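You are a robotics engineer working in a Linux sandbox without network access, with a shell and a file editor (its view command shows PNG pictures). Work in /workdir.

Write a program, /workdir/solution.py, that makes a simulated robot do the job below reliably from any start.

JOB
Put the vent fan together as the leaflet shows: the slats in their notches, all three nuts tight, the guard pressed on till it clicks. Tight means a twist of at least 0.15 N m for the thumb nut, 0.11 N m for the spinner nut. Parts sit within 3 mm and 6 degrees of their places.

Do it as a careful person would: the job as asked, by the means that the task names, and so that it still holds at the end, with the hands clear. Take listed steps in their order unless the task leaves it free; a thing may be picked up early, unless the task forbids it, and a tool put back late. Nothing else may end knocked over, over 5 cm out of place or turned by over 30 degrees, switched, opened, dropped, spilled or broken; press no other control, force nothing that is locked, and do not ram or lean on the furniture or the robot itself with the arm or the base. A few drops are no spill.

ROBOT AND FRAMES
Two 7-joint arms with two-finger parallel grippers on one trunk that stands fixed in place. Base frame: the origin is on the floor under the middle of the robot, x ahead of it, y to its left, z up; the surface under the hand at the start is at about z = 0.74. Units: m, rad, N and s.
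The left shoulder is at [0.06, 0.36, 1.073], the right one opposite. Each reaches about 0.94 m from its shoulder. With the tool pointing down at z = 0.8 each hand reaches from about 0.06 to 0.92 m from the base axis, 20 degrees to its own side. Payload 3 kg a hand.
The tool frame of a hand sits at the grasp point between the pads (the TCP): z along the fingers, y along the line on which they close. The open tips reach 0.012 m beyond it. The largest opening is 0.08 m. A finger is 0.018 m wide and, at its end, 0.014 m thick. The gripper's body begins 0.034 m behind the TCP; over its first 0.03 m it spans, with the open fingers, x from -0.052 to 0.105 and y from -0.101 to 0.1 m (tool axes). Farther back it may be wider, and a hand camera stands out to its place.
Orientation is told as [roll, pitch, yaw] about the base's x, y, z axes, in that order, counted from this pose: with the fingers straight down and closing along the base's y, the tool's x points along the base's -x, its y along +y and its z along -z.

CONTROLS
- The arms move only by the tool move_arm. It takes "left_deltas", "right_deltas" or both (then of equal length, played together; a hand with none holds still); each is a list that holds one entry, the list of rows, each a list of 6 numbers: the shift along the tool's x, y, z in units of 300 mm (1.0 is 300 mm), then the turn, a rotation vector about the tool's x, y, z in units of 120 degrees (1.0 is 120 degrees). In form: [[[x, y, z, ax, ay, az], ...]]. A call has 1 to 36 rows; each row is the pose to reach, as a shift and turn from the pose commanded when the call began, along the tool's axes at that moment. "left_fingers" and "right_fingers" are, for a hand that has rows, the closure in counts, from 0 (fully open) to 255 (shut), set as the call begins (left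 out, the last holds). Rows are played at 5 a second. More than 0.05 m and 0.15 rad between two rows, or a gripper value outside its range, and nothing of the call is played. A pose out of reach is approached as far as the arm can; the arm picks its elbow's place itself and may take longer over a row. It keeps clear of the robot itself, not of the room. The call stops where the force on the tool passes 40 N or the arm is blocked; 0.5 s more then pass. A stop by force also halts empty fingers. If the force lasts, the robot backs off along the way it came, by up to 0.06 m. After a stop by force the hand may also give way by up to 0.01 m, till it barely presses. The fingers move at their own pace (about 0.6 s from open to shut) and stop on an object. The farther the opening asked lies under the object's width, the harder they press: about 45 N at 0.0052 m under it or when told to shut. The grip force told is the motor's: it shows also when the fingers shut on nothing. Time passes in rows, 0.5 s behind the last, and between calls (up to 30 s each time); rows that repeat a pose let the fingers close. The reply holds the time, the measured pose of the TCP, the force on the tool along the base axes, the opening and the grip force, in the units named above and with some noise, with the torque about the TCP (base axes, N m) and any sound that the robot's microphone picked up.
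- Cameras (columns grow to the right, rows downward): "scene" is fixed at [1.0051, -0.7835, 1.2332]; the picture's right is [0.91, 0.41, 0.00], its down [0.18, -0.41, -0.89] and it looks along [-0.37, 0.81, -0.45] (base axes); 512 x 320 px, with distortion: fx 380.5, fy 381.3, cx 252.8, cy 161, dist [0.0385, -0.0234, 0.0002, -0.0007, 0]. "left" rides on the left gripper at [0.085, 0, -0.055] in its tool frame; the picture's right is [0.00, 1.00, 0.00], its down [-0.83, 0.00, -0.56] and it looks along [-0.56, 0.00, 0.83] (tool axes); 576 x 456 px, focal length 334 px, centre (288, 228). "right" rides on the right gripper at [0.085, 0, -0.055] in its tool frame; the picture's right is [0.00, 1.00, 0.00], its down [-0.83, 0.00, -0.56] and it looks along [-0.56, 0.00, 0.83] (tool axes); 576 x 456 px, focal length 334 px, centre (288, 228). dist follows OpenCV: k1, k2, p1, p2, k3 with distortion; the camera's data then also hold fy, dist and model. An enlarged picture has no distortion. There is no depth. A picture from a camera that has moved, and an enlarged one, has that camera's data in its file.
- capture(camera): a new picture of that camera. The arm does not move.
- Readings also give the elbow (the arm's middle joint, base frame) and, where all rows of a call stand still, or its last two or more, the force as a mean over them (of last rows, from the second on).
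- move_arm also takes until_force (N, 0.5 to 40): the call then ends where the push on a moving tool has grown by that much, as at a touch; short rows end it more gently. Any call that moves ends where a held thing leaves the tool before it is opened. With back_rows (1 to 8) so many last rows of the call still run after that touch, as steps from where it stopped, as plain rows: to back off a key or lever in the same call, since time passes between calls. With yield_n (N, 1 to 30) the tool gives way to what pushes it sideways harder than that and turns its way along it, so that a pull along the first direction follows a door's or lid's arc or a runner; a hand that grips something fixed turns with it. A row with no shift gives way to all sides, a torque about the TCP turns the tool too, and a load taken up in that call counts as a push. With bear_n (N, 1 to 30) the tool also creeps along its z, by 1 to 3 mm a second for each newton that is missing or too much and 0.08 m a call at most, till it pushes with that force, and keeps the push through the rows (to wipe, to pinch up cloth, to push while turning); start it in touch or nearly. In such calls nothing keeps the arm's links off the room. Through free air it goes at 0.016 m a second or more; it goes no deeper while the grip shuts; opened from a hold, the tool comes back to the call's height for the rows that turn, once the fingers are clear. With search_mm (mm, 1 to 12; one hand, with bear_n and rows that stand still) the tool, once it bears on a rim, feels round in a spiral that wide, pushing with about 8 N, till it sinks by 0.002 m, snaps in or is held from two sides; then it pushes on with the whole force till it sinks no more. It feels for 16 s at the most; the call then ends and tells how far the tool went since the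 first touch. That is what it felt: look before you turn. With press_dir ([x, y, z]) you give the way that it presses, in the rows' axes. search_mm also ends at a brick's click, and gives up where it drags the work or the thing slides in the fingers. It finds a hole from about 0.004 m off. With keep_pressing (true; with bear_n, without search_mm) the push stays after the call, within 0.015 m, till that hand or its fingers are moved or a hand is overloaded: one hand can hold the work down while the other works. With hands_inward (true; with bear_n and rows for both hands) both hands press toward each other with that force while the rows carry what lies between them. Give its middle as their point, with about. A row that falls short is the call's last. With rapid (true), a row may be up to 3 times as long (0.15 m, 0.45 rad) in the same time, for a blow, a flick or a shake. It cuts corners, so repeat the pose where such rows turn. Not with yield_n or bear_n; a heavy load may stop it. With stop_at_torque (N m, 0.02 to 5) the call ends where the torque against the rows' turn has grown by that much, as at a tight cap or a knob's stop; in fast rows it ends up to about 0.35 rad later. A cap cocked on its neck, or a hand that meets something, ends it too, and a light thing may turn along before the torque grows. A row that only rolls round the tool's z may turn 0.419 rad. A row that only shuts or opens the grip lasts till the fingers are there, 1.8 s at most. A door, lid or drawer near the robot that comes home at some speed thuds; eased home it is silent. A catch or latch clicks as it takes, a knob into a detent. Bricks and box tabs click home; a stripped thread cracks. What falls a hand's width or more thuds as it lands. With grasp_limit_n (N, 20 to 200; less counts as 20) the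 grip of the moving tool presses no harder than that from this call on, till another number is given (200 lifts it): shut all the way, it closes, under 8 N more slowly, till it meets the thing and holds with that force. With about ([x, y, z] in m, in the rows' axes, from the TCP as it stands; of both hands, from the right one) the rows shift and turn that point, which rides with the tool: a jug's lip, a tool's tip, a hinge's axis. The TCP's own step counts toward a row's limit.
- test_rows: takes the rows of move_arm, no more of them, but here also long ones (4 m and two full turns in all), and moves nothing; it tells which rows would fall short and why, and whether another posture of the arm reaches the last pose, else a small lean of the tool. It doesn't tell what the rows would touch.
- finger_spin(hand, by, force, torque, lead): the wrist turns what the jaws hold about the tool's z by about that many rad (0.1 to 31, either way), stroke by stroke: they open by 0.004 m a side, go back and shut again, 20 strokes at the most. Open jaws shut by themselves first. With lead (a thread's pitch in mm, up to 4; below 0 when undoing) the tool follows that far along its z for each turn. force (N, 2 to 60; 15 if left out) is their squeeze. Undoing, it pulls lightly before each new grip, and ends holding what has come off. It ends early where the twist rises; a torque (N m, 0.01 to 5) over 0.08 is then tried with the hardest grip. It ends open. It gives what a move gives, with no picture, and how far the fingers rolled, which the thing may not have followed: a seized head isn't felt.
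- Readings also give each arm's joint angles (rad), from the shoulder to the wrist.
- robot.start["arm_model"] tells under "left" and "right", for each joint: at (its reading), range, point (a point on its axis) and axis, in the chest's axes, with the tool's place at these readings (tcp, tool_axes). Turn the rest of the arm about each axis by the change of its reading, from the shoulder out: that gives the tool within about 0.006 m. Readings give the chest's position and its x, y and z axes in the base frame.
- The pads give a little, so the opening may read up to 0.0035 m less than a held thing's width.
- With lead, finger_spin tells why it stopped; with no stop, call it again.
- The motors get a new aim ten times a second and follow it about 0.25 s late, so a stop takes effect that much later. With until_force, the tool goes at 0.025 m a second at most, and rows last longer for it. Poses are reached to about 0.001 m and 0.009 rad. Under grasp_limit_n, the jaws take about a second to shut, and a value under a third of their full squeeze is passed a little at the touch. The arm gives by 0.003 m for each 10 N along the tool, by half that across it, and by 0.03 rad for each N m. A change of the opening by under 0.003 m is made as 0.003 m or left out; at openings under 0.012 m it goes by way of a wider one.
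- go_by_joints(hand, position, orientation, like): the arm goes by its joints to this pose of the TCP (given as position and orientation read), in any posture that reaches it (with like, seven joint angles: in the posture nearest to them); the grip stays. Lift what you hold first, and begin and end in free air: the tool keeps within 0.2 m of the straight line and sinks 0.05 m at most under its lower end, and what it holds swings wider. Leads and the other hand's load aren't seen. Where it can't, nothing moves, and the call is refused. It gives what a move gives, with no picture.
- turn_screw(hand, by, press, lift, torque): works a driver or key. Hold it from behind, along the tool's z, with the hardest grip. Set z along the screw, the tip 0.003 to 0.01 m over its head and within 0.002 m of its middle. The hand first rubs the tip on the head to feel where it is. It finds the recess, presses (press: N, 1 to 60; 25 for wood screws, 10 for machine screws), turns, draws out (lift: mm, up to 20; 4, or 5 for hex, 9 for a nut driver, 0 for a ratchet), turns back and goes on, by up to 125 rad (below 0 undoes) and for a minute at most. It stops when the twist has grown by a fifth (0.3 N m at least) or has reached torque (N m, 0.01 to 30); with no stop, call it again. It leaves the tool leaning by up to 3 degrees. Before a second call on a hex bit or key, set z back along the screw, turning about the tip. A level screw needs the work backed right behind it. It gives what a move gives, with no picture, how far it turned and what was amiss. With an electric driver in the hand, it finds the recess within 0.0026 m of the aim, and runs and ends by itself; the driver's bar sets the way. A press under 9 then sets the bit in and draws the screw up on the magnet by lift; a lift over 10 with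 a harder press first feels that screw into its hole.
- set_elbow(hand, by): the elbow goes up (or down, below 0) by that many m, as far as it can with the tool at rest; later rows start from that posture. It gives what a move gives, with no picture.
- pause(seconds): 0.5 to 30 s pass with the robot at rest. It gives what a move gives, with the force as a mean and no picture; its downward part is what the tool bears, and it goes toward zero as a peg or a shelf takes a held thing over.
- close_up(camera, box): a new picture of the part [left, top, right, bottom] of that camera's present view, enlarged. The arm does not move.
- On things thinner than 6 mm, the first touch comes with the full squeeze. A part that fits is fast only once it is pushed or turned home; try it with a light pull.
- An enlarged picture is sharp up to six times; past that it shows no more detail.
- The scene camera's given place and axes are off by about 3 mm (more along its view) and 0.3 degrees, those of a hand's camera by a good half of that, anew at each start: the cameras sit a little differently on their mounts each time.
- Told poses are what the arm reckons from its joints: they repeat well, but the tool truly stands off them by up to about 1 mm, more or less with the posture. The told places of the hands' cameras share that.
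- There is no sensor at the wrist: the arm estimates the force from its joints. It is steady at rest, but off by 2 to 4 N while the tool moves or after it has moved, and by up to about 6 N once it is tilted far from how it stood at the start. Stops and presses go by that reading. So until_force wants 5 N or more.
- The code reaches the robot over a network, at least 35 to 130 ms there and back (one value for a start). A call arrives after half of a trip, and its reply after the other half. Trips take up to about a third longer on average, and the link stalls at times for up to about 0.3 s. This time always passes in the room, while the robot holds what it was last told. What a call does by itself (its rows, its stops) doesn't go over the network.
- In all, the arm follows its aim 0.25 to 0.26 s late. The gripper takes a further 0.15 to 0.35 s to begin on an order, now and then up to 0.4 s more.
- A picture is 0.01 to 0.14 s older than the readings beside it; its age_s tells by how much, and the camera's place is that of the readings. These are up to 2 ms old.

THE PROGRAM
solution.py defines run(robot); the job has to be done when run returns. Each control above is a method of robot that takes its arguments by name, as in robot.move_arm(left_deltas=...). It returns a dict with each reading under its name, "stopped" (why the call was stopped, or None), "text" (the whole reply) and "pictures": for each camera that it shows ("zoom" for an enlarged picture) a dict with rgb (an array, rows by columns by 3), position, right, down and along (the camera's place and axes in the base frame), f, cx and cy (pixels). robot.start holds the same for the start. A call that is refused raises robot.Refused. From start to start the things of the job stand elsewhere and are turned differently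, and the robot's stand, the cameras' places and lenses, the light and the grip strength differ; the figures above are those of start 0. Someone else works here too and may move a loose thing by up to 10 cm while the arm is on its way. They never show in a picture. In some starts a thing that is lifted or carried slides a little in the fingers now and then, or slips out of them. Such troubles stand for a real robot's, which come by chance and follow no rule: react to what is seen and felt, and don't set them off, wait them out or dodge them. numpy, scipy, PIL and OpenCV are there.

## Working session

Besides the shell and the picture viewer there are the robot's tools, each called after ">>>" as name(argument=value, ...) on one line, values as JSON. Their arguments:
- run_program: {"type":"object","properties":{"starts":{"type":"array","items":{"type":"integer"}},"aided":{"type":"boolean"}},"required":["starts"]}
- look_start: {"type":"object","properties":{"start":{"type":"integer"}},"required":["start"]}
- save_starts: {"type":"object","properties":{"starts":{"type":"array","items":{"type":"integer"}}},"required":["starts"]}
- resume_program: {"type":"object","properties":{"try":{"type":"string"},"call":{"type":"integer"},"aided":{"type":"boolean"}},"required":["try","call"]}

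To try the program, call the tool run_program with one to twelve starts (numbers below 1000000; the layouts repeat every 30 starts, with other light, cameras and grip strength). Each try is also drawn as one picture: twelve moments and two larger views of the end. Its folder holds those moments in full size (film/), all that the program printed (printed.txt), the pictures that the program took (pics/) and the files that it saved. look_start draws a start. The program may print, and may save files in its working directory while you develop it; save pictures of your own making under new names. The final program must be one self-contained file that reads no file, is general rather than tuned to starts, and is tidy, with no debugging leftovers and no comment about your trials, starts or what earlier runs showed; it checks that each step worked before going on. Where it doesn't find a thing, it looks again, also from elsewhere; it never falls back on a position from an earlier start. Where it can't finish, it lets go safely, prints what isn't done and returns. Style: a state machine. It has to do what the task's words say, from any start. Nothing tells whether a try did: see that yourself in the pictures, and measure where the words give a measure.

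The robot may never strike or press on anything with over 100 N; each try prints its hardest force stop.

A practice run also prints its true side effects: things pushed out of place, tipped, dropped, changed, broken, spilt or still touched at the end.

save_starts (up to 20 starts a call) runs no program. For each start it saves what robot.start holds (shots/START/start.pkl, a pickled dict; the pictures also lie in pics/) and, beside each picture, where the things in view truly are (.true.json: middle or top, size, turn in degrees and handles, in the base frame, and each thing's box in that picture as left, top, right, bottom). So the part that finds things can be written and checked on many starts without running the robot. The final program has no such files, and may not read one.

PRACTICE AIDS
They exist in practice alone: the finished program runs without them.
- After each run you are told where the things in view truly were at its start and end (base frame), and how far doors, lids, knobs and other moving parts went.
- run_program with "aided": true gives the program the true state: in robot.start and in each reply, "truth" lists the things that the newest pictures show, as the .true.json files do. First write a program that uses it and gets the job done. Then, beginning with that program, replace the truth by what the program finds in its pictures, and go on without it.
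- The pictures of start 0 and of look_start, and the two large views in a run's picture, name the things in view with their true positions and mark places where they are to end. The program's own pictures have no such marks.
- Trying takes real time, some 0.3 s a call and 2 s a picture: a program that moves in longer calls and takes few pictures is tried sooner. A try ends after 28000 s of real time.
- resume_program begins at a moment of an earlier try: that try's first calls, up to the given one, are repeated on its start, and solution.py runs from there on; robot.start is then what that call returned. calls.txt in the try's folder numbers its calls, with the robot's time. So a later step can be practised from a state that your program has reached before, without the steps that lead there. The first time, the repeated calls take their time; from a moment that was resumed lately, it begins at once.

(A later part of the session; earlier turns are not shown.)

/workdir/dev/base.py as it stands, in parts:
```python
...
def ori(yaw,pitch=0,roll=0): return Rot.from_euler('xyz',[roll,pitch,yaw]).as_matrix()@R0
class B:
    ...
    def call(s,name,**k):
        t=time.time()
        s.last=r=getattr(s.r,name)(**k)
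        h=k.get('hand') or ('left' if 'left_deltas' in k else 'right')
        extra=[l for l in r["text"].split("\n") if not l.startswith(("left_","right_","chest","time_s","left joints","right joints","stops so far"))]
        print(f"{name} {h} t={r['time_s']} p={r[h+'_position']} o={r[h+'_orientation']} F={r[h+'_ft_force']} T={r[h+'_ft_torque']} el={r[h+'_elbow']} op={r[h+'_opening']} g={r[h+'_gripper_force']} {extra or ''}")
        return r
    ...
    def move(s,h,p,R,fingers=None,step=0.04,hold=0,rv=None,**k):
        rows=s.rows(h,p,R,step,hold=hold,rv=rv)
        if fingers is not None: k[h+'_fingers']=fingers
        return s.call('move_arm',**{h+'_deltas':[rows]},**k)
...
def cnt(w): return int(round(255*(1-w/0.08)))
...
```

>>> resume_program(try="007_start0", call=70, aided=true)

```text
start 0: the program ran to its end; ended at 347 s after 82 calls; force stops 0; side effects: vf nut1 is still touched; picture: runs/009_start0/film.png
truly, at the start (base frame, m): louvre frame middle [0.644, -0.014, 0.755], turned 90.0 degrees; louvre slat middle [0.711, 0.174, 0.749], turned -178.0 degrees; louvre slat middle [0.71, 0.229, 0.749], turned -178.0 degrees; louvre slat middle [0.708, 0.284, 0.749], turned -178.0 degrees; louvre slat middle [0.707, 0.339, 0.749], turned -178.0 degrees; motor housing middle [0.592, -0.295, 0.78], turned 90.0 degrees; fan wheel middle [0.559, 0.321, 0.755], turned 92.0 degrees; thumb nut middle [0.725, -0.37, 0.752], turned 90.0 degrees; thumb nut middle [0.725, -0.3, 0.752], turned 90.0 degrees; spinner nut middle [0.725, -0.225, 0.753], turned 90.0 degrees; finger guard middle [0.563, 0.193, 0.765], turned 92.0 degrees; fan leaflet middle [0.372, -0.037, 0.873], turned 89.0 degrees; fan housing tray middle [0.64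, -0.295, 0.747], turned 90.0 degrees; slat tray middle [0.641, 0.255, 0.747], turned 92.0 degrees
truly, at the end (base frame, m): louvre frame middle [0.713, 0.014, 0.755], turned 44.0 degrees; louvre slat middle [0.687, 0.167, 0.749], turned -177.0 degrees; motor housing middle [0.713, 0.015, 0.792], turned 44.0 degrees; fan wheel middle [0.559, 0.321, 0.755], turned 92.0 degrees; thumb nut middle [0.725, -0.37, 0.752], turned 90.0 degrees; thumb nut middle [0.711, -0.079, 0.768], turned 123.0 degrees; spinner nut middle [0.725, -0.225, 0.753], turned 90.0 degrees; finger guard middle [0.563, 0.193, 0.765], turned 92.0 degrees; fan housing tray middle [0.64, -0.295, 0.747], turned 90.0 degrees; fan leaflet middle [0.372, -0.037, 0.873], turned 89.0 degrees; slat tray middle [0.641, 0.255, 0.747], turned 92.0 degrees
', [0.646, -0.013, 0.755], 89.0, [0.74, 0.771]), ('thumb nut', [0.71, -0.08, 0.77], 51.0, [0.761, 0.778])] 246.8407289981842
move_arm right t=316.7 p=[0.7104, -0.0803, 0.7849] o=[0.002, -0.003, 2.913] F=[0.4, -0.2, -1.9] T=[-0.05, 0.13, 0.07] el=[0.3581, -0.311, 1.1982] op=0.0308 g=0.0 
move_arm right t=320.4 p=[0.7101, -0.0799, 0.7849] o=[0.003, 0.002, 1.798] F=[-0.3, 2.9, 0.1] T=[-0.29, 0.13, 0.06] el=[0.3461, -0.278, 1.209] op=0.0221 g=16.6 
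  TRUTH 30 [('louvre frame', [0.646, -0.012, 0.755], 89.0, [0.74, 0.77]), ('thumb nut', [0.71, -0.08, 0.769], -12.0, [0.76, 0.777])] 256.1133770942688
move_arm right t=323.0 p=[0.7105, -0.0806, 0.786] o=[0.002, 0.002, 2.924] F=[1.4, 3.0, -1.1] T=[-0.22, 0.18, -0.16] el=[0.3562, -0.3091, 1.1999] op=0.0311 g=0.1 
move_arm right t=326.4 p=[0.7109, -0.0795, 0.7857] o=[0.0, -0.003, 1.791] F=[-1.0, -0.3, -0.3] T=[-0.05, -0.11, -0.08] el=[0.3459, -0.2799, 1.2088] op=0.0221 g=17.3 
  TRUTH 31 [('louvre frame', [0.646, -0.012, 0.755], 89.0, [0.74, 0.77]), ('thumb nut', [0.711, -0.079, 0.769], -77.0, [0.76, 0.777])] 264.55628991127014
move_arm right t=328.9 p=[0.7101, -0.0804, 0.7841] o=[0.003, 0.005, 2.917] F=[1.1, 3.5, 0.7] T=[-0.4, 0.08, 0.01] el=[0.357, -0.309, 1.1991] op=0.0311 g=0.1 
move_arm right t=333.2 p=[0.7101, -0.0803, 0.7848] o=[-0.002, -0.007, 1.794] F=[0.9, 1.2, 0.1] T=[-0.18, 0.02, -0.06] el=[0.3469, -0.282, 1.209] op=0.0221 g=17.6 
  TRUTH 32 [('louvre frame', [0.646, -0.013, 0.755], 88.0, [0.74, 0.771]), ('thumb nut', [0.71, -0.081, 0.769], -141.0, [0.761, 0.778])] 273.02873396873474
move_arm right t=336.6 p=[0.7106, -0.0798, 0.785] o=[0.007, 0.0, 2.913] F=[-1.6, 0.8, 0.5] T=[-0.02, -0.08, 0.02] el=[0.3581, -0.31, 1.198] op=0.0311 g=0.1 
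move_arm right t=340.1 p=[0.7103, -0.08, 0.7848] o=[0.0, -0.003, 1.801] F=[-0.2, 1.7, -0.1] T=[-0.15, -0.06, -0.08] el=[0.3472, -0.283, 1.2083] op=0.0219 g=17.8 
  TRUTH 33 [('louvre frame', [0.646, -0.012, 0.755], 89.0, [0.74, 0.77]), ('thumb nut', [0.71, -0.08, 0.768], 170.0, [0.76, 0.777])] 280.7833559513092
move_arm right t=342.8 p=[0.71, -0.0795, 0.7849] o=[0.003, 0.003, 2.92] F=[1.7, 1.3, 0.6] T=[-0.22, 0.1, -0.11] el=[0.358, -0.311, 1.1982] op=0.0308 g=0.0 
move_arm right t=346.7 p=[0.7111, -0.0804, 0.7849] o=[0.002, -0.005, 1.792] F=[2.1, 2.5, -0.9] T=[-0.28, 0.24, 0.05] el=[0.346, -0.2799, 1.2081] op=0.0219 g=17.6 
  TRUTH 34 [('louvre frame', [0.713, 0.014, 0.755], 44.0, [0.74, 0.77]), ('thumb nut', [0.711, -0.079, 0.768], 123.0, [0.76, 0.777])] 289.1772348880768
```

```bash
cd /workdir/runs/009_start0; sed 's/move_arm right//; s/el=\[[^]]*\]//' printed.txt | cut -c1-220
```

```text
 t=125.4 p=[0.7105, -0.0799, 0.7898] o=[0.0, 0.0, 2.916] F=[2.0, 2.2, 1.6] T=[-0.3, 0.2, -0.09]  op=0.0313 g=0.0 
 t=129.0 p=[0.7104, -0.0802, 0.7895] o=[0.0, 0.003, 1.794] F=[0.4, 0.5, -0.6] T=[-0.17, 0.18, -0.01]  op=0.0216 g=17.5 
 t=131.3 p=[0.7097, -0.0802, 0.789] o=[-0.002, 0.004, 2.92] F=[-0.1, -0.5, 0.6] T=[0.01, 0.0, -0.02]  op=0.0316 g=0.1 
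 t=134.9 p=[0.7108, -0.0799, 0.7887] o=[0.003, 0.0, 1.789] F=[0.1, 1.4, 0.2] T=[-0.42, 0.1, 0.07]  op=0.0221 g=18.0 
 t=137.5 p=[0.7105, -0.08, 0.7897] o=[0.0, 0.0, 2.929] F=[1.1, 0.8, -0.7] T=[-0.23, 0.19, -0.02]  op=0.0311 g=0.0 
 t=140.9 p=[0.7107, -0.0801, 0.7897] o=[0.0, -0.005, 1.789] F=[0.5, -1.4, 4.2] T=[-0.01, 0.25, -0.08]  op=0.0219 g=16.7 
 t=143.5 p=[0.71, -0.0801, 0.789] o=[0.005, 0.001, 2.92] F=[1.7, 2.1, 0.5] T=[-0.29, 0.15, 0.03]  op=0.0311 g=0.1 
 t=147.4 p=[0.7102, -0.0801, 0.7887] o=[0.0, 0.002, 1.794] F=[-0.1, 0.4, -0.7] T=[-0.12, 0.12, -0.13]  op=0.0221 g=17.9 
 t=149.9 p=[0.7101, -0.08, 0.7885] o=[0.002, 0.001, 2.915] F=[0.9, -0.4, 2.2] T=[0.13, 0.08, 0.07]  op=0.0311 g=0.1 
 t=153.6 p=[0.7108, -0.0801, 0.7882] o=[0.002, -0.002, 1.793] F=[0.9, 1.3, -0.3] T=[-0.3, 0.22, 0.05]  op=0.0224 g=17.4 
  TRUTH 4 [('louvre frame', [0.645, -0.014, 0.755], 90.0, [0.74, 0.77]), ('thumb nut', [0.711, -0.08, 0.774], -141.0, [0.765, 0.782])] 34.77312088012695
 t=156.1 p=[0.7108, -0.0802, 0.7898] o=[-0.003, -0.002, 2.922] F=[1.5, 2.0, -1.3] T=[-0.25, 0.19, -0.05]  op=0.0313 g=0.3 
 t=159.7 p=[0.7103, -0.0797, 0.7894] o=[-0.002, 0.0, 1.788] F=[2.7, -1.1, 3.6] T=[-0.05, 0.32, -0.12]  op=0.0219 g=16.1 
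 t=162.0 p=[0.7105, -0.0801, 0.7878] o=[0.0, 0.009, 2.925] F=[-0.6, 1.8, 0.9] T=[-0.19, -0.05, -0.01]  op=0.0308 g=0.0 
 t=165.6 p=[0.7099, -0.0803, 0.7877] o=[0.003, -0.005, 1.789] F=[0.5, 2.7, 0.0] T=[-0.36, 0.28, -0.13]  op=0.0219 g=18.2 
 t=168.0 p=[0.7105, -0.08, 0.7895] o=[0.007, 0.0, 2.919] F=[-0.8, 3.0, 0.9] T=[-0.25, -0.01, -0.06]  op=0.0308 g=0.0 
 t=171.3 p=[0.71, -0.0807, 0.7892] o=[0.0, -0.004, 1.791] F=[-2.0, 1.6, 4.3] T=[-0.31, -0.09, -0.02]  op=0.0216 g=16.7 
 t=173.9 p=[0.7105, -0.0795, 0.7867] o=[0.004, 0.003, 2.925] F=[0.8, 2.3, -0.2] T=[-0.33, 0.14, -0.15]  op=0.0316 g=0.1 
 t=178.1 p=[0.7103, -0.0799, 0.7884] o=[0.002, -0.003, 1.793] F=[-0.6, 1.3, -1.8] T=[-0.17, 0.04, -0.15]  op=0.0221 g=17.7 
 t=181.2 p=[0.7102, -0.0804, 0.7888] o=[-0.002, -0.004, 2.915] F=[-0.2, 2.0, 0.9] T=[-0.26, 0.01, -0.01]  op=0.0311 g=0.0 
 t=184.7 p=[0.7113, -0.0801, 0.7886] o=[-0.002, -0.002, 1.796] F=[-2.1, 1.0, 2.7] T=[-0.18, -0.03, -0.01]  op=0.0221 g=17.5 
  TRUTH 9 [('louvre frame', [0.645, -0.014, 0.755], 90.0, [0.74, 0.77]), ('thumb nut', [0.711, -0.08, 0.773], -104.0, [0.764, 0.781])] 74.38365435600281
 t=187.3 p=[0.7101, -0.0797, 0.7872] o=[0.004, 0.003, 2.916] F=[0.3, 3.1, 0.3] T=[-0.26, -0.03, -0.13]  op=0.0311 g=0.0 
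 t=191.7 p=[0.71, -0.0804, 0.7878] o=[0.001, 0.0, 1.801] F=[-1.0, 2.2, -1.2] T=[-0.2, -0.07, -0.09]  op=0.0224 g=17.5 
 t=195.0 p=[0.7107, -0.0801, 0.7884] o=[0.0, 0.0, 2.911] F=[0.1, 0.5, 0.6] T=[-0.18, 0.14, 0.06]  op=0.0313 g=0.0 
 t=198.4 p=[0.7105, -0.0805, 0.7883] o=[0.0, -0.004, 1.796] F=[1.4, 1.8, 2.8] T=[-0.23, 0.27, -0.1]  op=0.0221 g=17.2 
 t=200.8 p=[0.7102, -0.0798, 0.7866] o=[0.003, 0.004, 2.922] F=[-1.3, 0.2, 1.3] T=[0.03, -0.15, 0.06]  op=0.0311 g=0.0 
 t=205.1 p=[0.7101, -0.0802, 0.7883] o=[0.002, -0.002, 1.794] F=[0.4, 3.1, -0.7] T=[-0.29, 0.11, -0.17]  op=0.0221 g=18.0 
 t=208.4 p=[0.7109, -0.081, 0.7875] o=[0.0, 0.0, 2.913] F=[2.8, 1.0, 0.1] T=[-0.26, 0.4, 0.03]  op=0.0311 g=0.0 
 t=211.8 p=[0.7102, -0.0798, 0.7874] o=[0.0, -0.002, 1.796] F=[2.7, 0.1, -0.6] T=[-0.06, 0.23, 0.11]  op=0.0216 g=17.1 
 t=214.3 p=[0.7103, -0.0803, 0.7878] o=[0.004, 0.007, 2.92] F=[-0.5, 2.1, 0.9] T=[-0.2, 0.05, -0.12]  op=0.0316 g=0.1 
 t=218.1 p=[0.7104, -0.0803, 0.7873] o=[0.004, -0.007, 1.793] F=[1.6, 0.6, 1.1] T=[-0.11, 0.28, 0.01]  op=0.0216 g=16.8 
  TRUTH 14 [('louvre frame', [0.645, -0.013, 0.755], 89.0, [0.74, 0.77]), ('thumb nut', [0.71, -0.08, 0.772], -64.0, [0.763, 0.78])] 113.84592008590698
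 t=220.6 p=[0.7103, -0.0789, 0.7871] o=[0.007, 0.002, 2.925] F=[-0.8, 1.6, 0.7] T=[-0.17, 0.02, -0.09]  op=0.0316 g=0.0 
 t=224.6 p=[0.7109, -0.0806, 0.7879] o=[0.0, -0.007, 1.791] F=[-0.6, 2.6, 0.3] T=[-0.22, 0.02, -0.01]  op=0.0216 g=17.6 
 t=227.2 p=[0.7104, -0.0803, 0.7869] o=[0.004, 0.002, 2.918] F=[1.0, 0.1, -0.4] T=[-0.08, 0.09, -0.06]  op=0.0316 g=0.1 
 t=230.6 p=[0.7105, -0.0794, 0.7867] o=[0.0, -0.004, 1.789] F=[2.3, 0.2, -0.3] T=[-0.14, 0.13, -0.1]  op=0.0219 g=16.9 
 t=233.0 p=[0.7101, -0.0804, 0.7877] o=[0.003, 0.003, 2.922] F=[1.4, 2.0, 1.2] T=[-0.15, 0.19, 0.03]  op=0.0311 g=0.0 
 t=236.5 p=[0.7103, -0.0804, 0.7874] o=[0.004, 0.0, 1.794] F=[1.5, 1.2, -0.4] T=[-0.19, 0.23, -0.09]  op=0.0221 g=16.7 
 t=239.1 p=[0.7108, -0.0801, 0.7861] o=[-0.008, 0.003, 2.916] F=[-0.9, 1.0, -0.5] T=[-0.04, -0.08, -0.22]  op=0.0311 g=0.0 
 t=243.2 p=[0.71, -0.0796, 0.7869] o=[0.005, 0.002, 1.798] F=[0.2, 1.4, -2.5] T=[-0.2, 0.03, -0.13]  op=0.0221 g=17.3 
 t=246.6 p=[0.7104, -0.08, 0.787] o=[0.003, 0.001, 2.911] F=[0.0, 1.6, -0.8] T=[-0.26, -0.02, -0.05]  op=0.0311 g=0.0 
 t=250.5 p=[0.7102, -0.0807, 0.7868] o=[-0.002, 0.0, 1.794] F=[-0.7, 0.4, 0.6] T=[-0.09, 0.09, 0.11]  op=0.0219 g=16.6 
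  TRUTH 19 [('louvre frame', [0.645, -0.013, 0.755], 89.0, [0.74, 0.77]), ('thumb nut', [0.71, -0.08, 0.771], -24.0, [0.762, 0.779])] 153.52279138565063
 t=253.0 p=[0.7104, -0.0798, 0.7863] o=[0.0, 0.002, 2.925] F=[-0.2, 1.6, -0.2] T=[-0.17, 0.09, 0.08]  op=0.0308 g=0.0 
 t=256.4 p=[0.7103, -0.0796, 0.7865] o=[-0.002, -0.003, 1.787] F=[0.6, 1.7, -0.2] T=[-0.19, 0.28, -0.15]  op=0.0216 g=17.5 
 t=258.7 p=[0.7109, -0.0804, 0.7872] o=[0.002, 0.002, 2.922] F=[1.2, 3.0, -0.8] T=[-0.27, 0.19, -0.08]  op=0.0316 g=0.1 
 t=262.3 p=[0.7106, -0.0804, 0.7869] o=[0.0, -0.001, 1.791] F=[3.2, 0.1, 2.5] T=[-0.21, 0.31, -0.02]  op=0.0216 g=17.0 
 t=264.7 p=[0.7097, -0.0805, 0.7861] o=[0.0, -0.002, 2.925] F=[2.6, 0.6, -0.2] T=[-0.14, 0.23, 0.05]  op=0.0316 g=0.0 
 t=268.3 p=[0.7108, -0.0798, 0.7857] o=[0.0, -0.002, 1.794] F=[-0.2, 2.2, 1.0] T=[-0.38, 0.0, -0.02]  op=0.0219 g=17.6 
 t=271.0 p=[0.7108, -0.0803, 0.786] o=[0.001, -0.002, 2.917] F=[0.4, 2.4, -1.1] T=[-0.32, 0.08, -0.19]  op=0.0308 g=0.0 
 t=275.1 p=[0.7097, -0.0802, 0.7862] o=[0.002, -0.002, 1.796] F=[2.2, 3.0, 0.4] T=[-0.27, 0.37, -0.05]  op=0.0221 g=16.6 
 t=278.6 p=[0.7104, -0.0796, 0.7865] o=[0.0, 0.005, 2.913] F=[2.0, 2.4, -0.6] T=[-0.37, 0.28, -0.1]  op=0.0311 g=0.1 
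 t=282.5 p=[0.7101, -0.0804, 0.7862] o=[0.0, 0.0, 1.792] F=[0.6, 2.6, -0.4] T=[-0.21, 0.25, 0.01]  op=0.0221 g=17.0 
  TRUTH 24 [('louvre frame', [0.645, -0.013, 0.755], 89.0, [0.74, 0.77]), ('thumb nut', [0.71, -0.08, 0.77], 14.0, [0.762, 0.779])] 201.3752224445343
 t=285.0 p=[0.7112, -0.0798, 0.7859] o=[0.005, -0.002, 2.927] F=[0.5, 1.9, 0.1] T=[-0.1, 0.1, 0.07]  op=0.0311 g=0.0 
 t=288.4 p=[0.7107, -0.0806, 0.7856] o=[0.0, -0.002, 1.79] F=[-0.1, 0.9, -0.9] T=[-0.15, 0.09, -0.09]  op=0.0221 g=17.1 
 t=290.8 p=[0.7102, -0.0801, 0.7866] o=[-0.002, 0.0, 2.92] F=[1.1, 0.5, 0.3] T=[-0.17, 0.14, -0.02]  op=0.0311 g=0.1 
 t=294.1 p=[0.7104, -0.0798, 0.7858] o=[0.0, 0.004, 1.791] F=[-0.9, 0.5, -0.7] T=[-0.14, 0.09, 0.05]  op=0.0219 g=17.2 
 t=296.5 p=[0.7105, -0.0802, 0.7854] o=[-0.003, 0.001, 2.922] F=[0.1, 0.9, 0.8] T=[-0.12, 0.01, -0.03]  op=0.0308 g=0.0 
 t=300.1 p=[0.7104, -0.0803, 0.7849] o=[-0.002, -0.002, 1.793] F=[0.7, 1.1, 0.5] T=[-0.08, 0.08, -0.11]  op=0.0216 g=17.3 
 t=302.4 p=[0.7102, -0.0813, 0.786] o=[0.002, -0.004, 2.916] F=[0.1, 3.0, 2.1] T=[-0.15, 0.19, -0.01]  op=0.0316 g=0.1 
 t=306.1 p=[0.7103, -0.0788, 0.7855] o=[0.0, 0.0, 1.796] F=[1.4, 0.6, -1.1] T=[0.01, 0.17, -0.03]  op=0.0216 g=17.1 
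  TRUTH 28 [('louvre frame', [0.646, -0.012, 0.755], 89.0, [0.74, 0.77]), ('thumb nut', [0.71, -0.079, 0.769], 116.0, [0.761, 0.778])] 236.8906626701355
 t=308.8 p=[0.7103, -0.0797, 0.7851] o=[0.003, 0.007, 2.923] F=[1.5, 0.8, -0.3] T=[-0.14, 0.27, -0.03]  op=0.0316 g=0.0 
 t=313.3 p=[0.7106, -0.0804, 0.7856] o=[0.0, -0.007, 1.789] F=[1.7, 4.4, -1.6] T=[-0.54, 0.21, 0.03]  op=0.0219 g=15.9 
  TRUTH 29 [('louvre frame', [0.646, -0.013, 0.755], 89.0, [0.74, 0.771]), ('thumb nut', [0.71, -0.08, 0.77], 51.0, [0.761, 0.778])] 246.8407289981842
 t=316.7 p=[0.7104, -0.0803, 0.7849] o=[0.002, -0.003, 2.913] F=[0.4, -0.2, -1.9] T=[-0.05, 0.13, 0.07]  op=0.0308 g=0.0 
 t=320.4 p=[0.7101, -0.0799, 0.7849] o=[0.003, 0.002, 1.798] F=[-0.3, 2.9, 0.1] T=[-0.29, 0.13, 0.06]  op=0.0221 g=16.6 
  TRUTH 30 [('louvre frame', [0.646, -0.012, 0.755], 89.0, [0.74, 0.77]), ('thumb nut', [0.71, -0.08, 0.769], -12.0, [0.76, 0.777])] 256.1133770942688
 t=323.0 p=[0.7105, -0.0806, 0.786] o=[0.002, 0.002, 2.924] F=[1.4, 3.0, -1.1] T=[-0.22, 0.18, -0.16]  op=0.0311 g=0.1 
 t=326.4 p=[0.7109, -0.0795, 0.7857] o=[0.0, -0.003, 1.791] F=[-1.0, -0.3, -0.3] T=[-0.05, -0.11, -0.08]  op=0.0221 g=17.3 
  TRUTH 31 [('louvre frame', [0.646, -0.012, 0.755], 89.0, [0.74, 0.77]), ('thumb nut', [0.711, -0.079, 0.769], -77.0, [0.76, 0.777])] 264.55628991127014
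 t=328.9 p=[0.7101, -0.0804, 0.7841] o=[0.003, 0.005, 2.917] F=[1.1, 3.5, 0.7] T=[-0.4, 0.08, 0.01]  op=0.0311 g=0.1 
 t=333.2 p=[0.7101, -0.0803, 0.7848] o=[-0.002, -0.007, 1.794] F=[0.9, 1.2, 0.1] T=[-0.18, 0.02, -0.06]  op=0.0221 g=17.6 
  TRUTH 32 [('louvre frame', [0.646, -0.013, 0.755], 88.0, [0.74, 0.771]), ('thumb nut', [0.71, -0.081, 0.769], -141.0, [0.761, 0.778])] 273.02873396873474
 t=336.6 p=[0.7106, -0.0798, 0.785] o=[0.007, 0.0, 2.913] F=[-1.6, 0.8, 0.5] T=[-0.02, -0.08, 0.02]  op=0.0311 g=0.1 
 t=340.1 p=[0.7103, -0.08, 0.7848] o=[0.0, -0.003, 1.801] F=[-0.2, 1.7, -0.1] T=[-0.15, -0.06, -0.08]  op=0.0219 g=17.8 
  TRUTH 33 [('louvre frame', [0.646, -0.012, 0.755], 89.0, [0.74, 0.77]), ('thumb nut', [0.71, -0.08, 0.768], 170.0, [0.76, 0.777])] 280.7833559513092
 t=342.8 p=[0.71, -0.0795, 0.7849] o=[0.003, 0.003, 2.92] F=[1.7, 1.3, 0.6] T=[-0.22, 0.1, -0.11]  op=0.0308 g=0.0 
 t=346.7 p=[0.7111, -0.0804, 0.7849] o=[0.002, -0.005, 1.792] F=[2.1, 2.5, -0.9] T=[-0.28, 0.24, 0.05]  op=0.0219 g=17.6 
  TRUTH 34 [('louvre frame', [0.713, 0.014, 0.755], 44.0, [0.74, 0.77]), ('thumb nut', [0.711, -0.079, 0.768], 123.0, [0.76, 0.777])] 289.1772348880768
```

```bash
cd /workdir/dev; tail -5 ../runs/009_start0/calls.txt; cat > e6.py <<'EOF'
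def roll(a,n=1,pre=0,post=0):
    r=[[0,0,0,0,0,a*(i/n)/(2*np.pi/3)] for i in range(1,n+1)]
    return [[[0.]*6]*pre+r+[r[-1]]*post]
def T(b):
    T=b.r.capture(camera='scene')['truth']
    print('  TRUTH',[(t['name'],t['centre'],t['yaw'],t['foot_top_z']) for t in T if t['name'] in('louvre frame','thumb nut') and t['centre'][1]>-0.2])
    return T
def run(robot):
    b=B(robot)
    h='right'
    b.call('move_arm',right_deltas=roll(-np.radians(64),3,1),right_fingers=cnt(0.031),grasp_limit_n=200)
    b.call('move_arm',right_deltas=[[[0.]*6]],right_fingers=255)
    T(b)
    for i in range(15):
        b.call('move_arm',right_deltas=roll(np.radians(4),1,2,3),bear_n=20,keep_pressing=True)
        t=T(b)
        if abs([x for x in t if x['name']=='louvre frame'][0]['yaw']-89)>10: break
EOF
cat base.py e6.py > ../solution.py
```

```text
148 340.1 s move_arm
149 340.2 s capture
150 342.8 s move_arm
151 346.7 s move_arm
152 346.8 s capture
```

>>> resume_program(try="009_start0", call=149, aided=true)

```text
start 0: the program ran to its end; ended at 365 s after 27 calls; force stops 0; side effects: vf nut1 is still touched; picture: runs/010_start0/film.png
truly, at the start (base frame, m): louvre frame middle [0.644, -0.014, 0.755], turned 90.0 degrees; louvre slat middle [0.711, 0.174, 0.749], turned -178.0 degrees; louvre slat middle [0.71, 0.229, 0.749], turned -178.0 degrees; louvre slat middle [0.708, 0.284, 0.749], turned -178.0 degrees; louvre slat middle [0.707, 0.339, 0.749], turned -178.0 degrees; motor housing middle [0.592, -0.295, 0.78], turned 90.0 degrees; fan wheel middle [0.559, 0.321, 0.755], turned 92.0 degrees; thumb nut middle [0.725, -0.37, 0.752], turned 90.0 degrees; thumb nut middle [0.725, -0.3, 0.752], turned 90.0 degrees; spinner nut middle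 [0.725, -0.225, 0.753], turned 90.0 degrees; finger guard middle [0.563, 0.193, 0.765], turned 92.0 degrees; fan leaflet middle [0.372, -0.037, 0.873], turned 89.0 degrees; fan housing tray middle [0.64, -0.295, 0.747], turned 90.0 degrees; slat tray middle [0.641, 0.255, 0.747], turned 92.0 degrees
truly, at the end (base frame, m): louvre frame middle [0.664, 0.001, 0.755], turned 78.0 degrees; louvre slat middle [0.687, 0.167, 0.749], turned -177.0 degrees; motor housing middle [0.663, 0.001, 0.792], turned 77.0 degrees; fan wheel middle [0.559, 0.321, 0.755], turned 92.0 degrees; thumb nut middle [0.725, -0.37, 0.752], turned 90.0 degrees; thumb nut middle [0.714, -0.078, 0.768], turned 137.0 degrees; spinner nut middle [0.725, -0.225, 0.753], turned 90.0 degrees; finger guard middle [0.563, 0.193, 0.765], turned 92.0 degrees; fan housing tray middle [0.64, -0.295, 0.747], turned 90.0 degrees; fan leaflet middle [0.372, -0.037, 0.873], turned 89.0 degrees; slat tray middle [0.641, 0.255, 0.747], turned 92.0 degrees
 g=45.6 
  TRUTH [('louvre frame', [0.649, -0.011, 0.755], 88.0, [0.74, 0.77]), ('thumb nut', [0.713, -0.079, 0.768], 166.0, [0.76, 0.777])]
move_arm right t=352.3 p=[0.713, -0.0791, 0.7833] o=[-0.007, 0.004, 2.574] F=[-3.3, -2.7, 20.7] T=[-0.19, -0.13, 0.27] el=[0.3551, -0.3, 1.2] op=0.0213 g=44.8 
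  TRUTH [('louvre frame', [0.649, -0.011, 0.755], 88.0, [0.74, 0.77]), ('thumb nut', [0.713, -0.079, 0.768], 162.0, [0.76, 0.777])]
move_arm right t=354.1 p=[0.7131, -0.0791, 0.7833] o=[-0.005, 0.002, 2.505] F=[-1.4, 0.4, 20.8] T=[-0.75, 0.32, 0.06] el=[0.3539, -0.2979, 1.2001] op=0.0213 g=45.0 
  TRUTH [('louvre frame', [0.649, -0.01, 0.755], 88.0, [0.74, 0.77]), ('thumb nut', [0.713, -0.079, 0.768], 159.0, [0.76, 0.777])]
move_arm right t=356.0 p=[0.7131, -0.0791, 0.7832] o=[-0.003, 0.005, 2.436] F=[-2.8, -2.8, 19.7] T=[0.09, -0.06, 0.23] el=[0.354, -0.295, 1.2011] op=0.0213 g=45.0 
  TRUTH [('louvre frame', [0.65, -0.01, 0.755], 88.0, [0.74, 0.77]), ('thumb nut', [0.713, -0.079, 0.768], 155.0, [0.76, 0.777])]
move_arm right t=357.9 p=[0.7139, -0.0783, 0.7834] o=[-0.005, 0.003, 2.367] F=[0.5, 3.1, 17.7] T=[-0.71, 0.07, 0.04] el=[0.3529, -0.2939, 1.2009] op=0.0213 g=45.0 
  TRUTH [('louvre frame', [0.653, -0.007, 0.755], 85.0, [0.74, 0.77]), ('thumb nut', [0.713, -0.078, 0.768], 152.0, [0.76, 0.777])]
move_arm right t=359.8 p=[0.714, -0.0783, 0.7834] o=[-0.007, 0.005, 2.299] F=[-3.9, -1.2, 22.2] T=[-0.02, -0.04, 0.22] el=[0.3519, -0.2921, 1.202] op=0.0213 g=45.0 
  TRUTH [('louvre frame', [0.654, -0.006, 0.755], 84.0, [0.74, 0.77]), ('thumb nut', [0.714, -0.078, 0.768], 148.0, [0.76, 0.777])]
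move_arm right t=361.7 p=[0.7139, -0.0784, 0.7835] o=[-0.007, 0.003, 2.23] F=[3.7, 2.4, 17.9] T=[-0.31, 0.03, 0.28] el=[0.3519, -0.2899, 1.2021] op=0.0213 g=45.5 
  TRUTH [('louvre frame', [0.655, -0.006, 0.755], 84.0, [0.74, 0.77]), ('thumb nut', [0.713, -0.078, 0.768], 145.0, [0.76, 0.777])]
move_arm right t=363.5 p=[0.714, -0.0781, 0.7834] o=[-0.009, 0.002, 2.156] F=[-0.1, 2.6, 21.7] T=[-0.58, 0.54, 0.22] el=[0.3511, -0.288, 1.203] op=0.0213 g=44.3 
  TRUTH [('louvre frame', [0.659, -0.002, 0.755], 81.0, [0.74, 0.77]), ('thumb nut', [0.714, -0.078, 0.768], 141.0, [0.76, 0.777])]
move_arm right t=365.4 p=[0.7144, -0.078, 0.7834] o=[-0.009, 0.002, 2.089] F=[-0.3, 0.9, 18.9] T=[-0.3, -0.23, 0.41] el=[0.3499, -0.2861, 1.2031] op=0.0213 g=45.1 
  TRUTH [('louvre frame', [0.664, 0.001, 0.755], 78.0, [0.74, 0.77]), ('thumb nut', [0.714, -0.078, 0.768], 137.0, [0.76, 0.777])]
```

```bash
cd /workdir/runs/010_start0; sed 's/move_arm right//; s/el=\[[^]]*\]//' printed.txt | cut -c1-260
```

```text
 t=342.0 p=[0.7103, -0.0802, 0.7852] o=[-0.004, -0.004, 2.927] F=[1.0, 0.0, -0.2] T=[-0.04, 0.16, -0.16]  op=0.0308 g=0.0 
 t=343.0 p=[0.7098, -0.0796, 0.7851] o=[-0.004, -0.005, 2.914] F=[0.1, 0.8, 1.1] T=[0.13, -0.04, -0.07]  op=0.0216 g=44.7 
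  TRUTH [('louvre frame', [0.646, -0.012, 0.755], 89.0, [0.74, 0.77]), ('thumb nut', [0.71, -0.08, 0.768], 170.0, [0.76, 0.777])]
 t=344.8 p=[0.7123, -0.0789, 0.7848] o=[-0.004, 0.009, 2.855] F=[-5.9, -0.5, 19.4] T=[-0.36, -0.14, 0.1]  op=0.0216 g=44.7 
  TRUTH [('louvre frame', [0.649, -0.011, 0.755], 88.0, [0.74, 0.77]), ('thumb nut', [0.713, -0.079, 0.768], 169.0, [0.76, 0.777])]
 t=346.7 p=[0.7128, -0.079, 0.7843] o=[-0.003, 0.007, 2.782] F=[-3.3, -0.5, 18.8] T=[-0.28, -0.02, 0.03]  op=0.0213 g=44.9 
  TRUTH [('louvre frame', [0.649, -0.011, 0.755], 88.0, [0.74, 0.77]), ('thumb nut', [0.713, -0.079, 0.768], 169.0, [0.76, 0.777])]
 t=348.5 p=[0.7129, -0.0791, 0.7835] o=[-0.007, 0.009, 2.714] F=[0.0, -1.4, 19.7] T=[-0.37, 0.19, 0.13]  op=0.0213 g=45.5 
  TRUTH [('louvre frame', [0.649, -0.011, 0.755], 88.0, [0.74, 0.77]), ('thumb nut', [0.713, -0.079, 0.768], 169.0, [0.76, 0.777])]
 t=350.4 p=[0.713, -0.0791, 0.7834] o=[-0.007, 0.009, 2.642] F=[-0.5, -1.1, 20.1] T=[-0.24, 0.14, 0.11]  op=0.0213 g=45.6 
  TRUTH [('louvre frame', [0.649, -0.011, 0.755], 88.0, [0.74, 0.77]), ('thumb nut', [0.713, -0.079, 0.768], 166.0, [0.76, 0.777])]
 t=352.3 p=[0.713, -0.0791, 0.7833] o=[-0.007, 0.004, 2.574] F=[-3.3, -2.7, 20.7] T=[-0.19, -0.13, 0.27]  op=0.0213 g=44.8 
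  TRUTH [('louvre frame', [0.649, -0.011, 0.755], 88.0, [0.74, 0.77]), ('thumb nut', [0.713, -0.079, 0.768], 162.0, [0.76, 0.777])]
 t=354.1 p=[0.7131, -0.0791, 0.7833] o=[-0.005, 0.002, 2.505] F=[-1.4, 0.4, 20.8] T=[-0.75, 0.32, 0.06]  op=0.0213 g=45.0 
  TRUTH [('louvre frame', [0.649, -0.01, 0.755], 88.0, [0.74, 0.77]), ('thumb nut', [0.713, -0.079, 0.768], 159.0, [0.76, 0.777])]
 t=356.0 p=[0.7131, -0.0791, 0.7832] o=[-0.003, 0.005, 2.436] F=[-2.8, -2.8, 19.7] T=[0.09, -0.06, 0.23]  op=0.0213 g=45.0 
  TRUTH [('louvre frame', [0.65, -0.01, 0.755], 88.0, [0.74, 0.77]), ('thumb nut', [0.713, -0.079, 0.768], 155.0, [0.76, 0.777])]
 t=357.9 p=[0.7139, -0.0783, 0.7834] o=[-0.005, 0.003, 2.367] F=[0.5, 3.1, 17.7] T=[-0.71, 0.07, 0.04]  op=0.0213 g=45.0 
  TRUTH [('louvre frame', [0.653, -0.007, 0.755], 85.0, [0.74, 0.77]), ('thumb nut', [0.713, -0.078, 0.768], 152.0, [0.76, 0.777])]
 t=359.8 p=[0.714, -0.0783, 0.7834] o=[-0.007, 0.005, 2.299] F=[-3.9, -1.2, 22.2] T=[-0.02, -0.04, 0.22]  op=0.0213 g=45.0 
  TRUTH [('louvre frame', [0.654, -0.006, 0.755], 84.0, [0.74, 0.77]), ('thumb nut', [0.714, -0.078, 0.768], 148.0, [0.76, 0.777])]
 t=361.7 p=[0.7139, -0.0784, 0.7835] o=[-0.007, 0.003, 2.23] F=[3.7, 2.4, 17.9] T=[-0.31, 0.03, 0.28]  op=0.0213 g=45.5 
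  TRUTH [('louvre frame', [0.655, -0.006, 0.755], 84.0, [0.74, 0.77]), ('thumb nut', [0.713, -0.078, 0.768], 145.0, [0.76, 0.777])]
 t=363.5 p=[0.714, -0.0781, 0.7834] o=[-0.009, 0.002, 2.156] F=[-0.1, 2.6, 21.7] T=[-0.58, 0.54, 0.22]  op=0.0213 g=44.3 
  TRUTH [('louvre frame', [0.659, -0.002, 0.755], 81.0, [0.74, 0.77]), ('thumb nut', [0.714, -0.078, 0.768], 141.0, [0.76, 0.777])]
 t=365.4 p=[0.7144, -0.078, 0.7834] o=[-0.009, 0.002, 2.089] F=[-0.3, 0.9, 18.9] T=[-0.3, -0.23, 0.41]  op=0.0213 g=45.1 
  TRUTH [('louvre frame', [0.664, 0.001, 0.755], 78.0, [0.74, 0.77]), ('thumb nut', [0.714, -0.078, 0.768], 137.0, [0.76, 0.777])]
```

```bash
cd /workdir/dev; cat > e6.py <<'EOF'
def roll(a,n=1,pre=0,post=0):
    r=[[0,0,0,0,0,a*(i/n)/(2*np.pi/3)] for i in range(1,n+1)]
    return [[[0.]*6]*pre+r+[r[-1]]*post]
def T(b):
    T=b.r.capture(camera='scene')['truth']
    print('  TRUTH',[(t['name'],t['centre'],t['yaw']) for t in T if t['name'] in('louvre frame','thumb nut') and t['centre'][1]>-0.2])
    return T
def run(robot):
    b=B(robot)
    h='right'
    b.call('move_arm',right_deltas=roll(-np.radians(64),3,1),right_fingers=cnt(0.031),grasp_limit_n=200)
    y=np.radians(-58)
    b.move('left',[0.585,0.088,0.9],ori(y),fingers=255)
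    b.move('left',[0.585,0.088,0.76],ori(y),step=0.01,until_force=8)
    b.call('move_arm',right_deltas=[[[0.]*6]],right_fingers=255)
    T(b)
    for k in range(2):
        for i in range(15):
            b.call('move_arm',right_deltas=roll(np.radians(4),1,0,2))
            if i%2==0: T(b)
        b.call('move_arm',right_deltas=roll(-np.radians(60),3,1),right_fingers=cnt(0.031))
        T(b)
        b.call('move_arm',right_deltas=[[[0.]*6]],right_fingers=255)
EOF
cat base.py e6.py > ../solution.py
```

```text
(no output)
```

>>> resume_program(try="009_start0", call=149, aided=true)

```text
start 0: the program ran to its end; ended at 395 s after 57 calls; force stops 0; side effects: vf frame is still touched; vf nut1 is still touched; picture: runs/011_start0/film.png
truly, at the start (base frame, m): louvre frame middle [0.644, -0.014, 0.755], turned 90.0 degrees; louvre slat middle [0.711, 0.174, 0.749], turned -178.0 degrees; louvre slat middle [0.71, 0.229, 0.749], turned -178.0 degrees; louvre slat middle [0.708, 0.284, 0.749], turned -178.0 degrees; louvre slat middle [0.707, 0.339, 0.749], turned -178.0 degrees; motor housing middle [0.592, -0.295, 0.78], turned 90.0 degrees; fan wheel middle [0.559, 0.321, 0.755], turned 92.0 degrees; thumb nut middle [0.725, -0.37, 0.752], turned 90.0 degrees; thumb nut middle [0.725, -0.3, 0.752], turned 90.0 degrees; spinner nut middle [0.725, -0.225, 0.753], turned 90.0 degrees; finger guard middle [0.563, 0.193, 0.765], turned 92.0 degrees; fan leaflet middle [0.372, -0.037, 0.873], turned 89.0 degrees; fan housing tray middle [0.64, -0.295, 0.747], turned 90.0 degrees; slat tray middle [0.641, 0.255, 0.747], turned 92.0 degrees
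truly, at the end (base frame, m): louvre frame middle [0.649, -0.01, 0.755], turned 87.0 degrees; louvre slat middle [0.687, 0.167, 0.749], turned -177.0 degrees; motor housing middle [0.648, -0.01, 0.792], turned 87.0 degrees; fan wheel middle [0.559, 0.321, 0.755], turned 92.0 degrees; thumb nut middle [0.725, -0.37, 0.752], turned 90.0 degrees; thumb nut middle [0.711, -0.08, 0.768], turned 137.0 degrees; spinner nut middle [0.725, -0.225, 0.753], turned 90.0 degrees; finger guard middle [0.563, 0.193, 0.765], turned 92.0 degrees; slat tray middle [0.641, 0.255, 0.747], turned 92.0 degrees; fan housing tray middle [0.64, -0.295, 0.747], turned 90.0 degrees; fan leaflet middle [0.372, -0.037, 0.873], turned 89.0 degrees
7853] o=[0.002, 0.002, 2.508] F=[0.8, -2.3, -0.9] T=[0.01, -0.15, 0.24] el=[0.353, -0.2991, 1.203] op=0.0216 g=45.1 
move_arm right t=381.9 p=[0.7107, -0.0798, 0.7853] o=[0.0, -0.005, 2.436] F=[-1.8, 1.0, -0.7] T=[-0.12, -0.14, 0.13] el=[0.3529, -0.2981, 1.203] op=0.0216 g=44.8 
  TRUTH [('louvre frame', [0.649, -0.01, 0.755], 86.0), ('thumb nut', [0.711, -0.08, 0.768], 138.0)]
move_arm right t=383.1 p=[0.7106, -0.08, 0.7853] o=[0.002, -0.005, 2.368] F=[0.3, 0.4, -0.8] T=[0.03, -0.09, 0.13] el=[0.3531, -0.2972, 1.204] op=0.0216 g=45.4 
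move_arm right t=384.4 p=[0.7102, -0.0798, 0.7853] o=[0.0, -0.005, 2.293] F=[-1.4, 1.8, -1.3] T=[0.02, -0.15, -0.01] el=[0.3519, -0.2949, 1.2048] op=0.0216 g=45.3 
  TRUTH [('louvre frame', [0.649, -0.01, 0.755], 86.0), ('thumb nut', [0.71, -0.08, 0.768], 138.0)]
move_arm right t=385.7 p=[0.7103, -0.0803, 0.7853] o=[0.0, -0.007, 2.22] F=[-0.3, 0.8, 0.9] T=[-0.4, 0.22, 0.01] el=[0.351, -0.293, 1.2049] op=0.0213 g=44.4 
move_arm right t=386.9 p=[0.7106, -0.0803, 0.7853] o=[0.002, -0.005, 2.152] F=[0.3, 1.1, 1.0] T=[-0.11, 0.19, 0.24] el=[0.3501, -0.2909, 1.205] op=0.0213 g=45.4 
  TRUTH [('louvre frame', [0.649, -0.01, 0.755], 86.0), ('thumb nut', [0.71, -0.081, 0.768], 138.0)]
move_arm right t=388.1 p=[0.71, -0.0801, 0.7853] o=[0.003, -0.005, 2.095] F=[-0.7, 0.3, -0.8] T=[0.17, -0.17, 0.23] el=[0.3499, -0.29, 1.2059] op=0.0213 g=45.0 
move_arm right t=389.3 p=[0.7104, -0.0805, 0.7853] o=[0.0, -0.005, 2.02] F=[0.4, -1.6, 0.0] T=[-0.09, 0.01, 0.33] el=[0.349, -0.288, 1.2071] op=0.0213 g=44.8 
  TRUTH [('louvre frame', [0.649, -0.011, 0.755], 86.0), ('thumb nut', [0.71, -0.081, 0.768], 137.0)]
move_arm right t=390.6 p=[0.7103, -0.08, 0.7854] o=[0.0, -0.003, 1.95] F=[2.4, -1.7, 1.3] T=[-0.02, 0.58, 0.19] el=[0.3481, -0.2859, 1.2081] op=0.0216 g=45.1 
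move_arm right t=391.7 p=[0.7098, -0.08, 0.7854] o=[0.0, -0.005, 1.88] F=[-0.3, 0.0, 1.2] T=[-0.01, -0.15, 0.16] el=[0.347, -0.2839, 1.2081] op=0.0216 g=45.1 
  TRUTH [('louvre frame', [0.649, -0.011, 0.755], 86.0), ('thumb nut', [0.71, -0.081, 0.768], 136.0)]
move_arm right t=393.7 p=[0.7106, -0.0789, 0.7854] o=[-0.004, -0.004, 2.923] F=[0.7, 1.8, -1.9] T=[-0.2, 0.08, -0.08] el=[0.358, -0.3111, 1.1979] op=0.0316 g=0.1 
  TRUTH [('louvre frame', [0.649, -0.011, 0.755], 86.0), ('thumb nut', [0.711, -0.081, 0.768], 136.0)]
move_arm right t=394.9 p=[0.7108, -0.0794, 0.7852] o=[-0.004, -0.004, 2.92] F=[0.7, 2.8, -0.4] T=[-0.24, -0.06, -0.11] el=[0.358, -0.3111, 1.1979] op=0.0216 g=44.5
```

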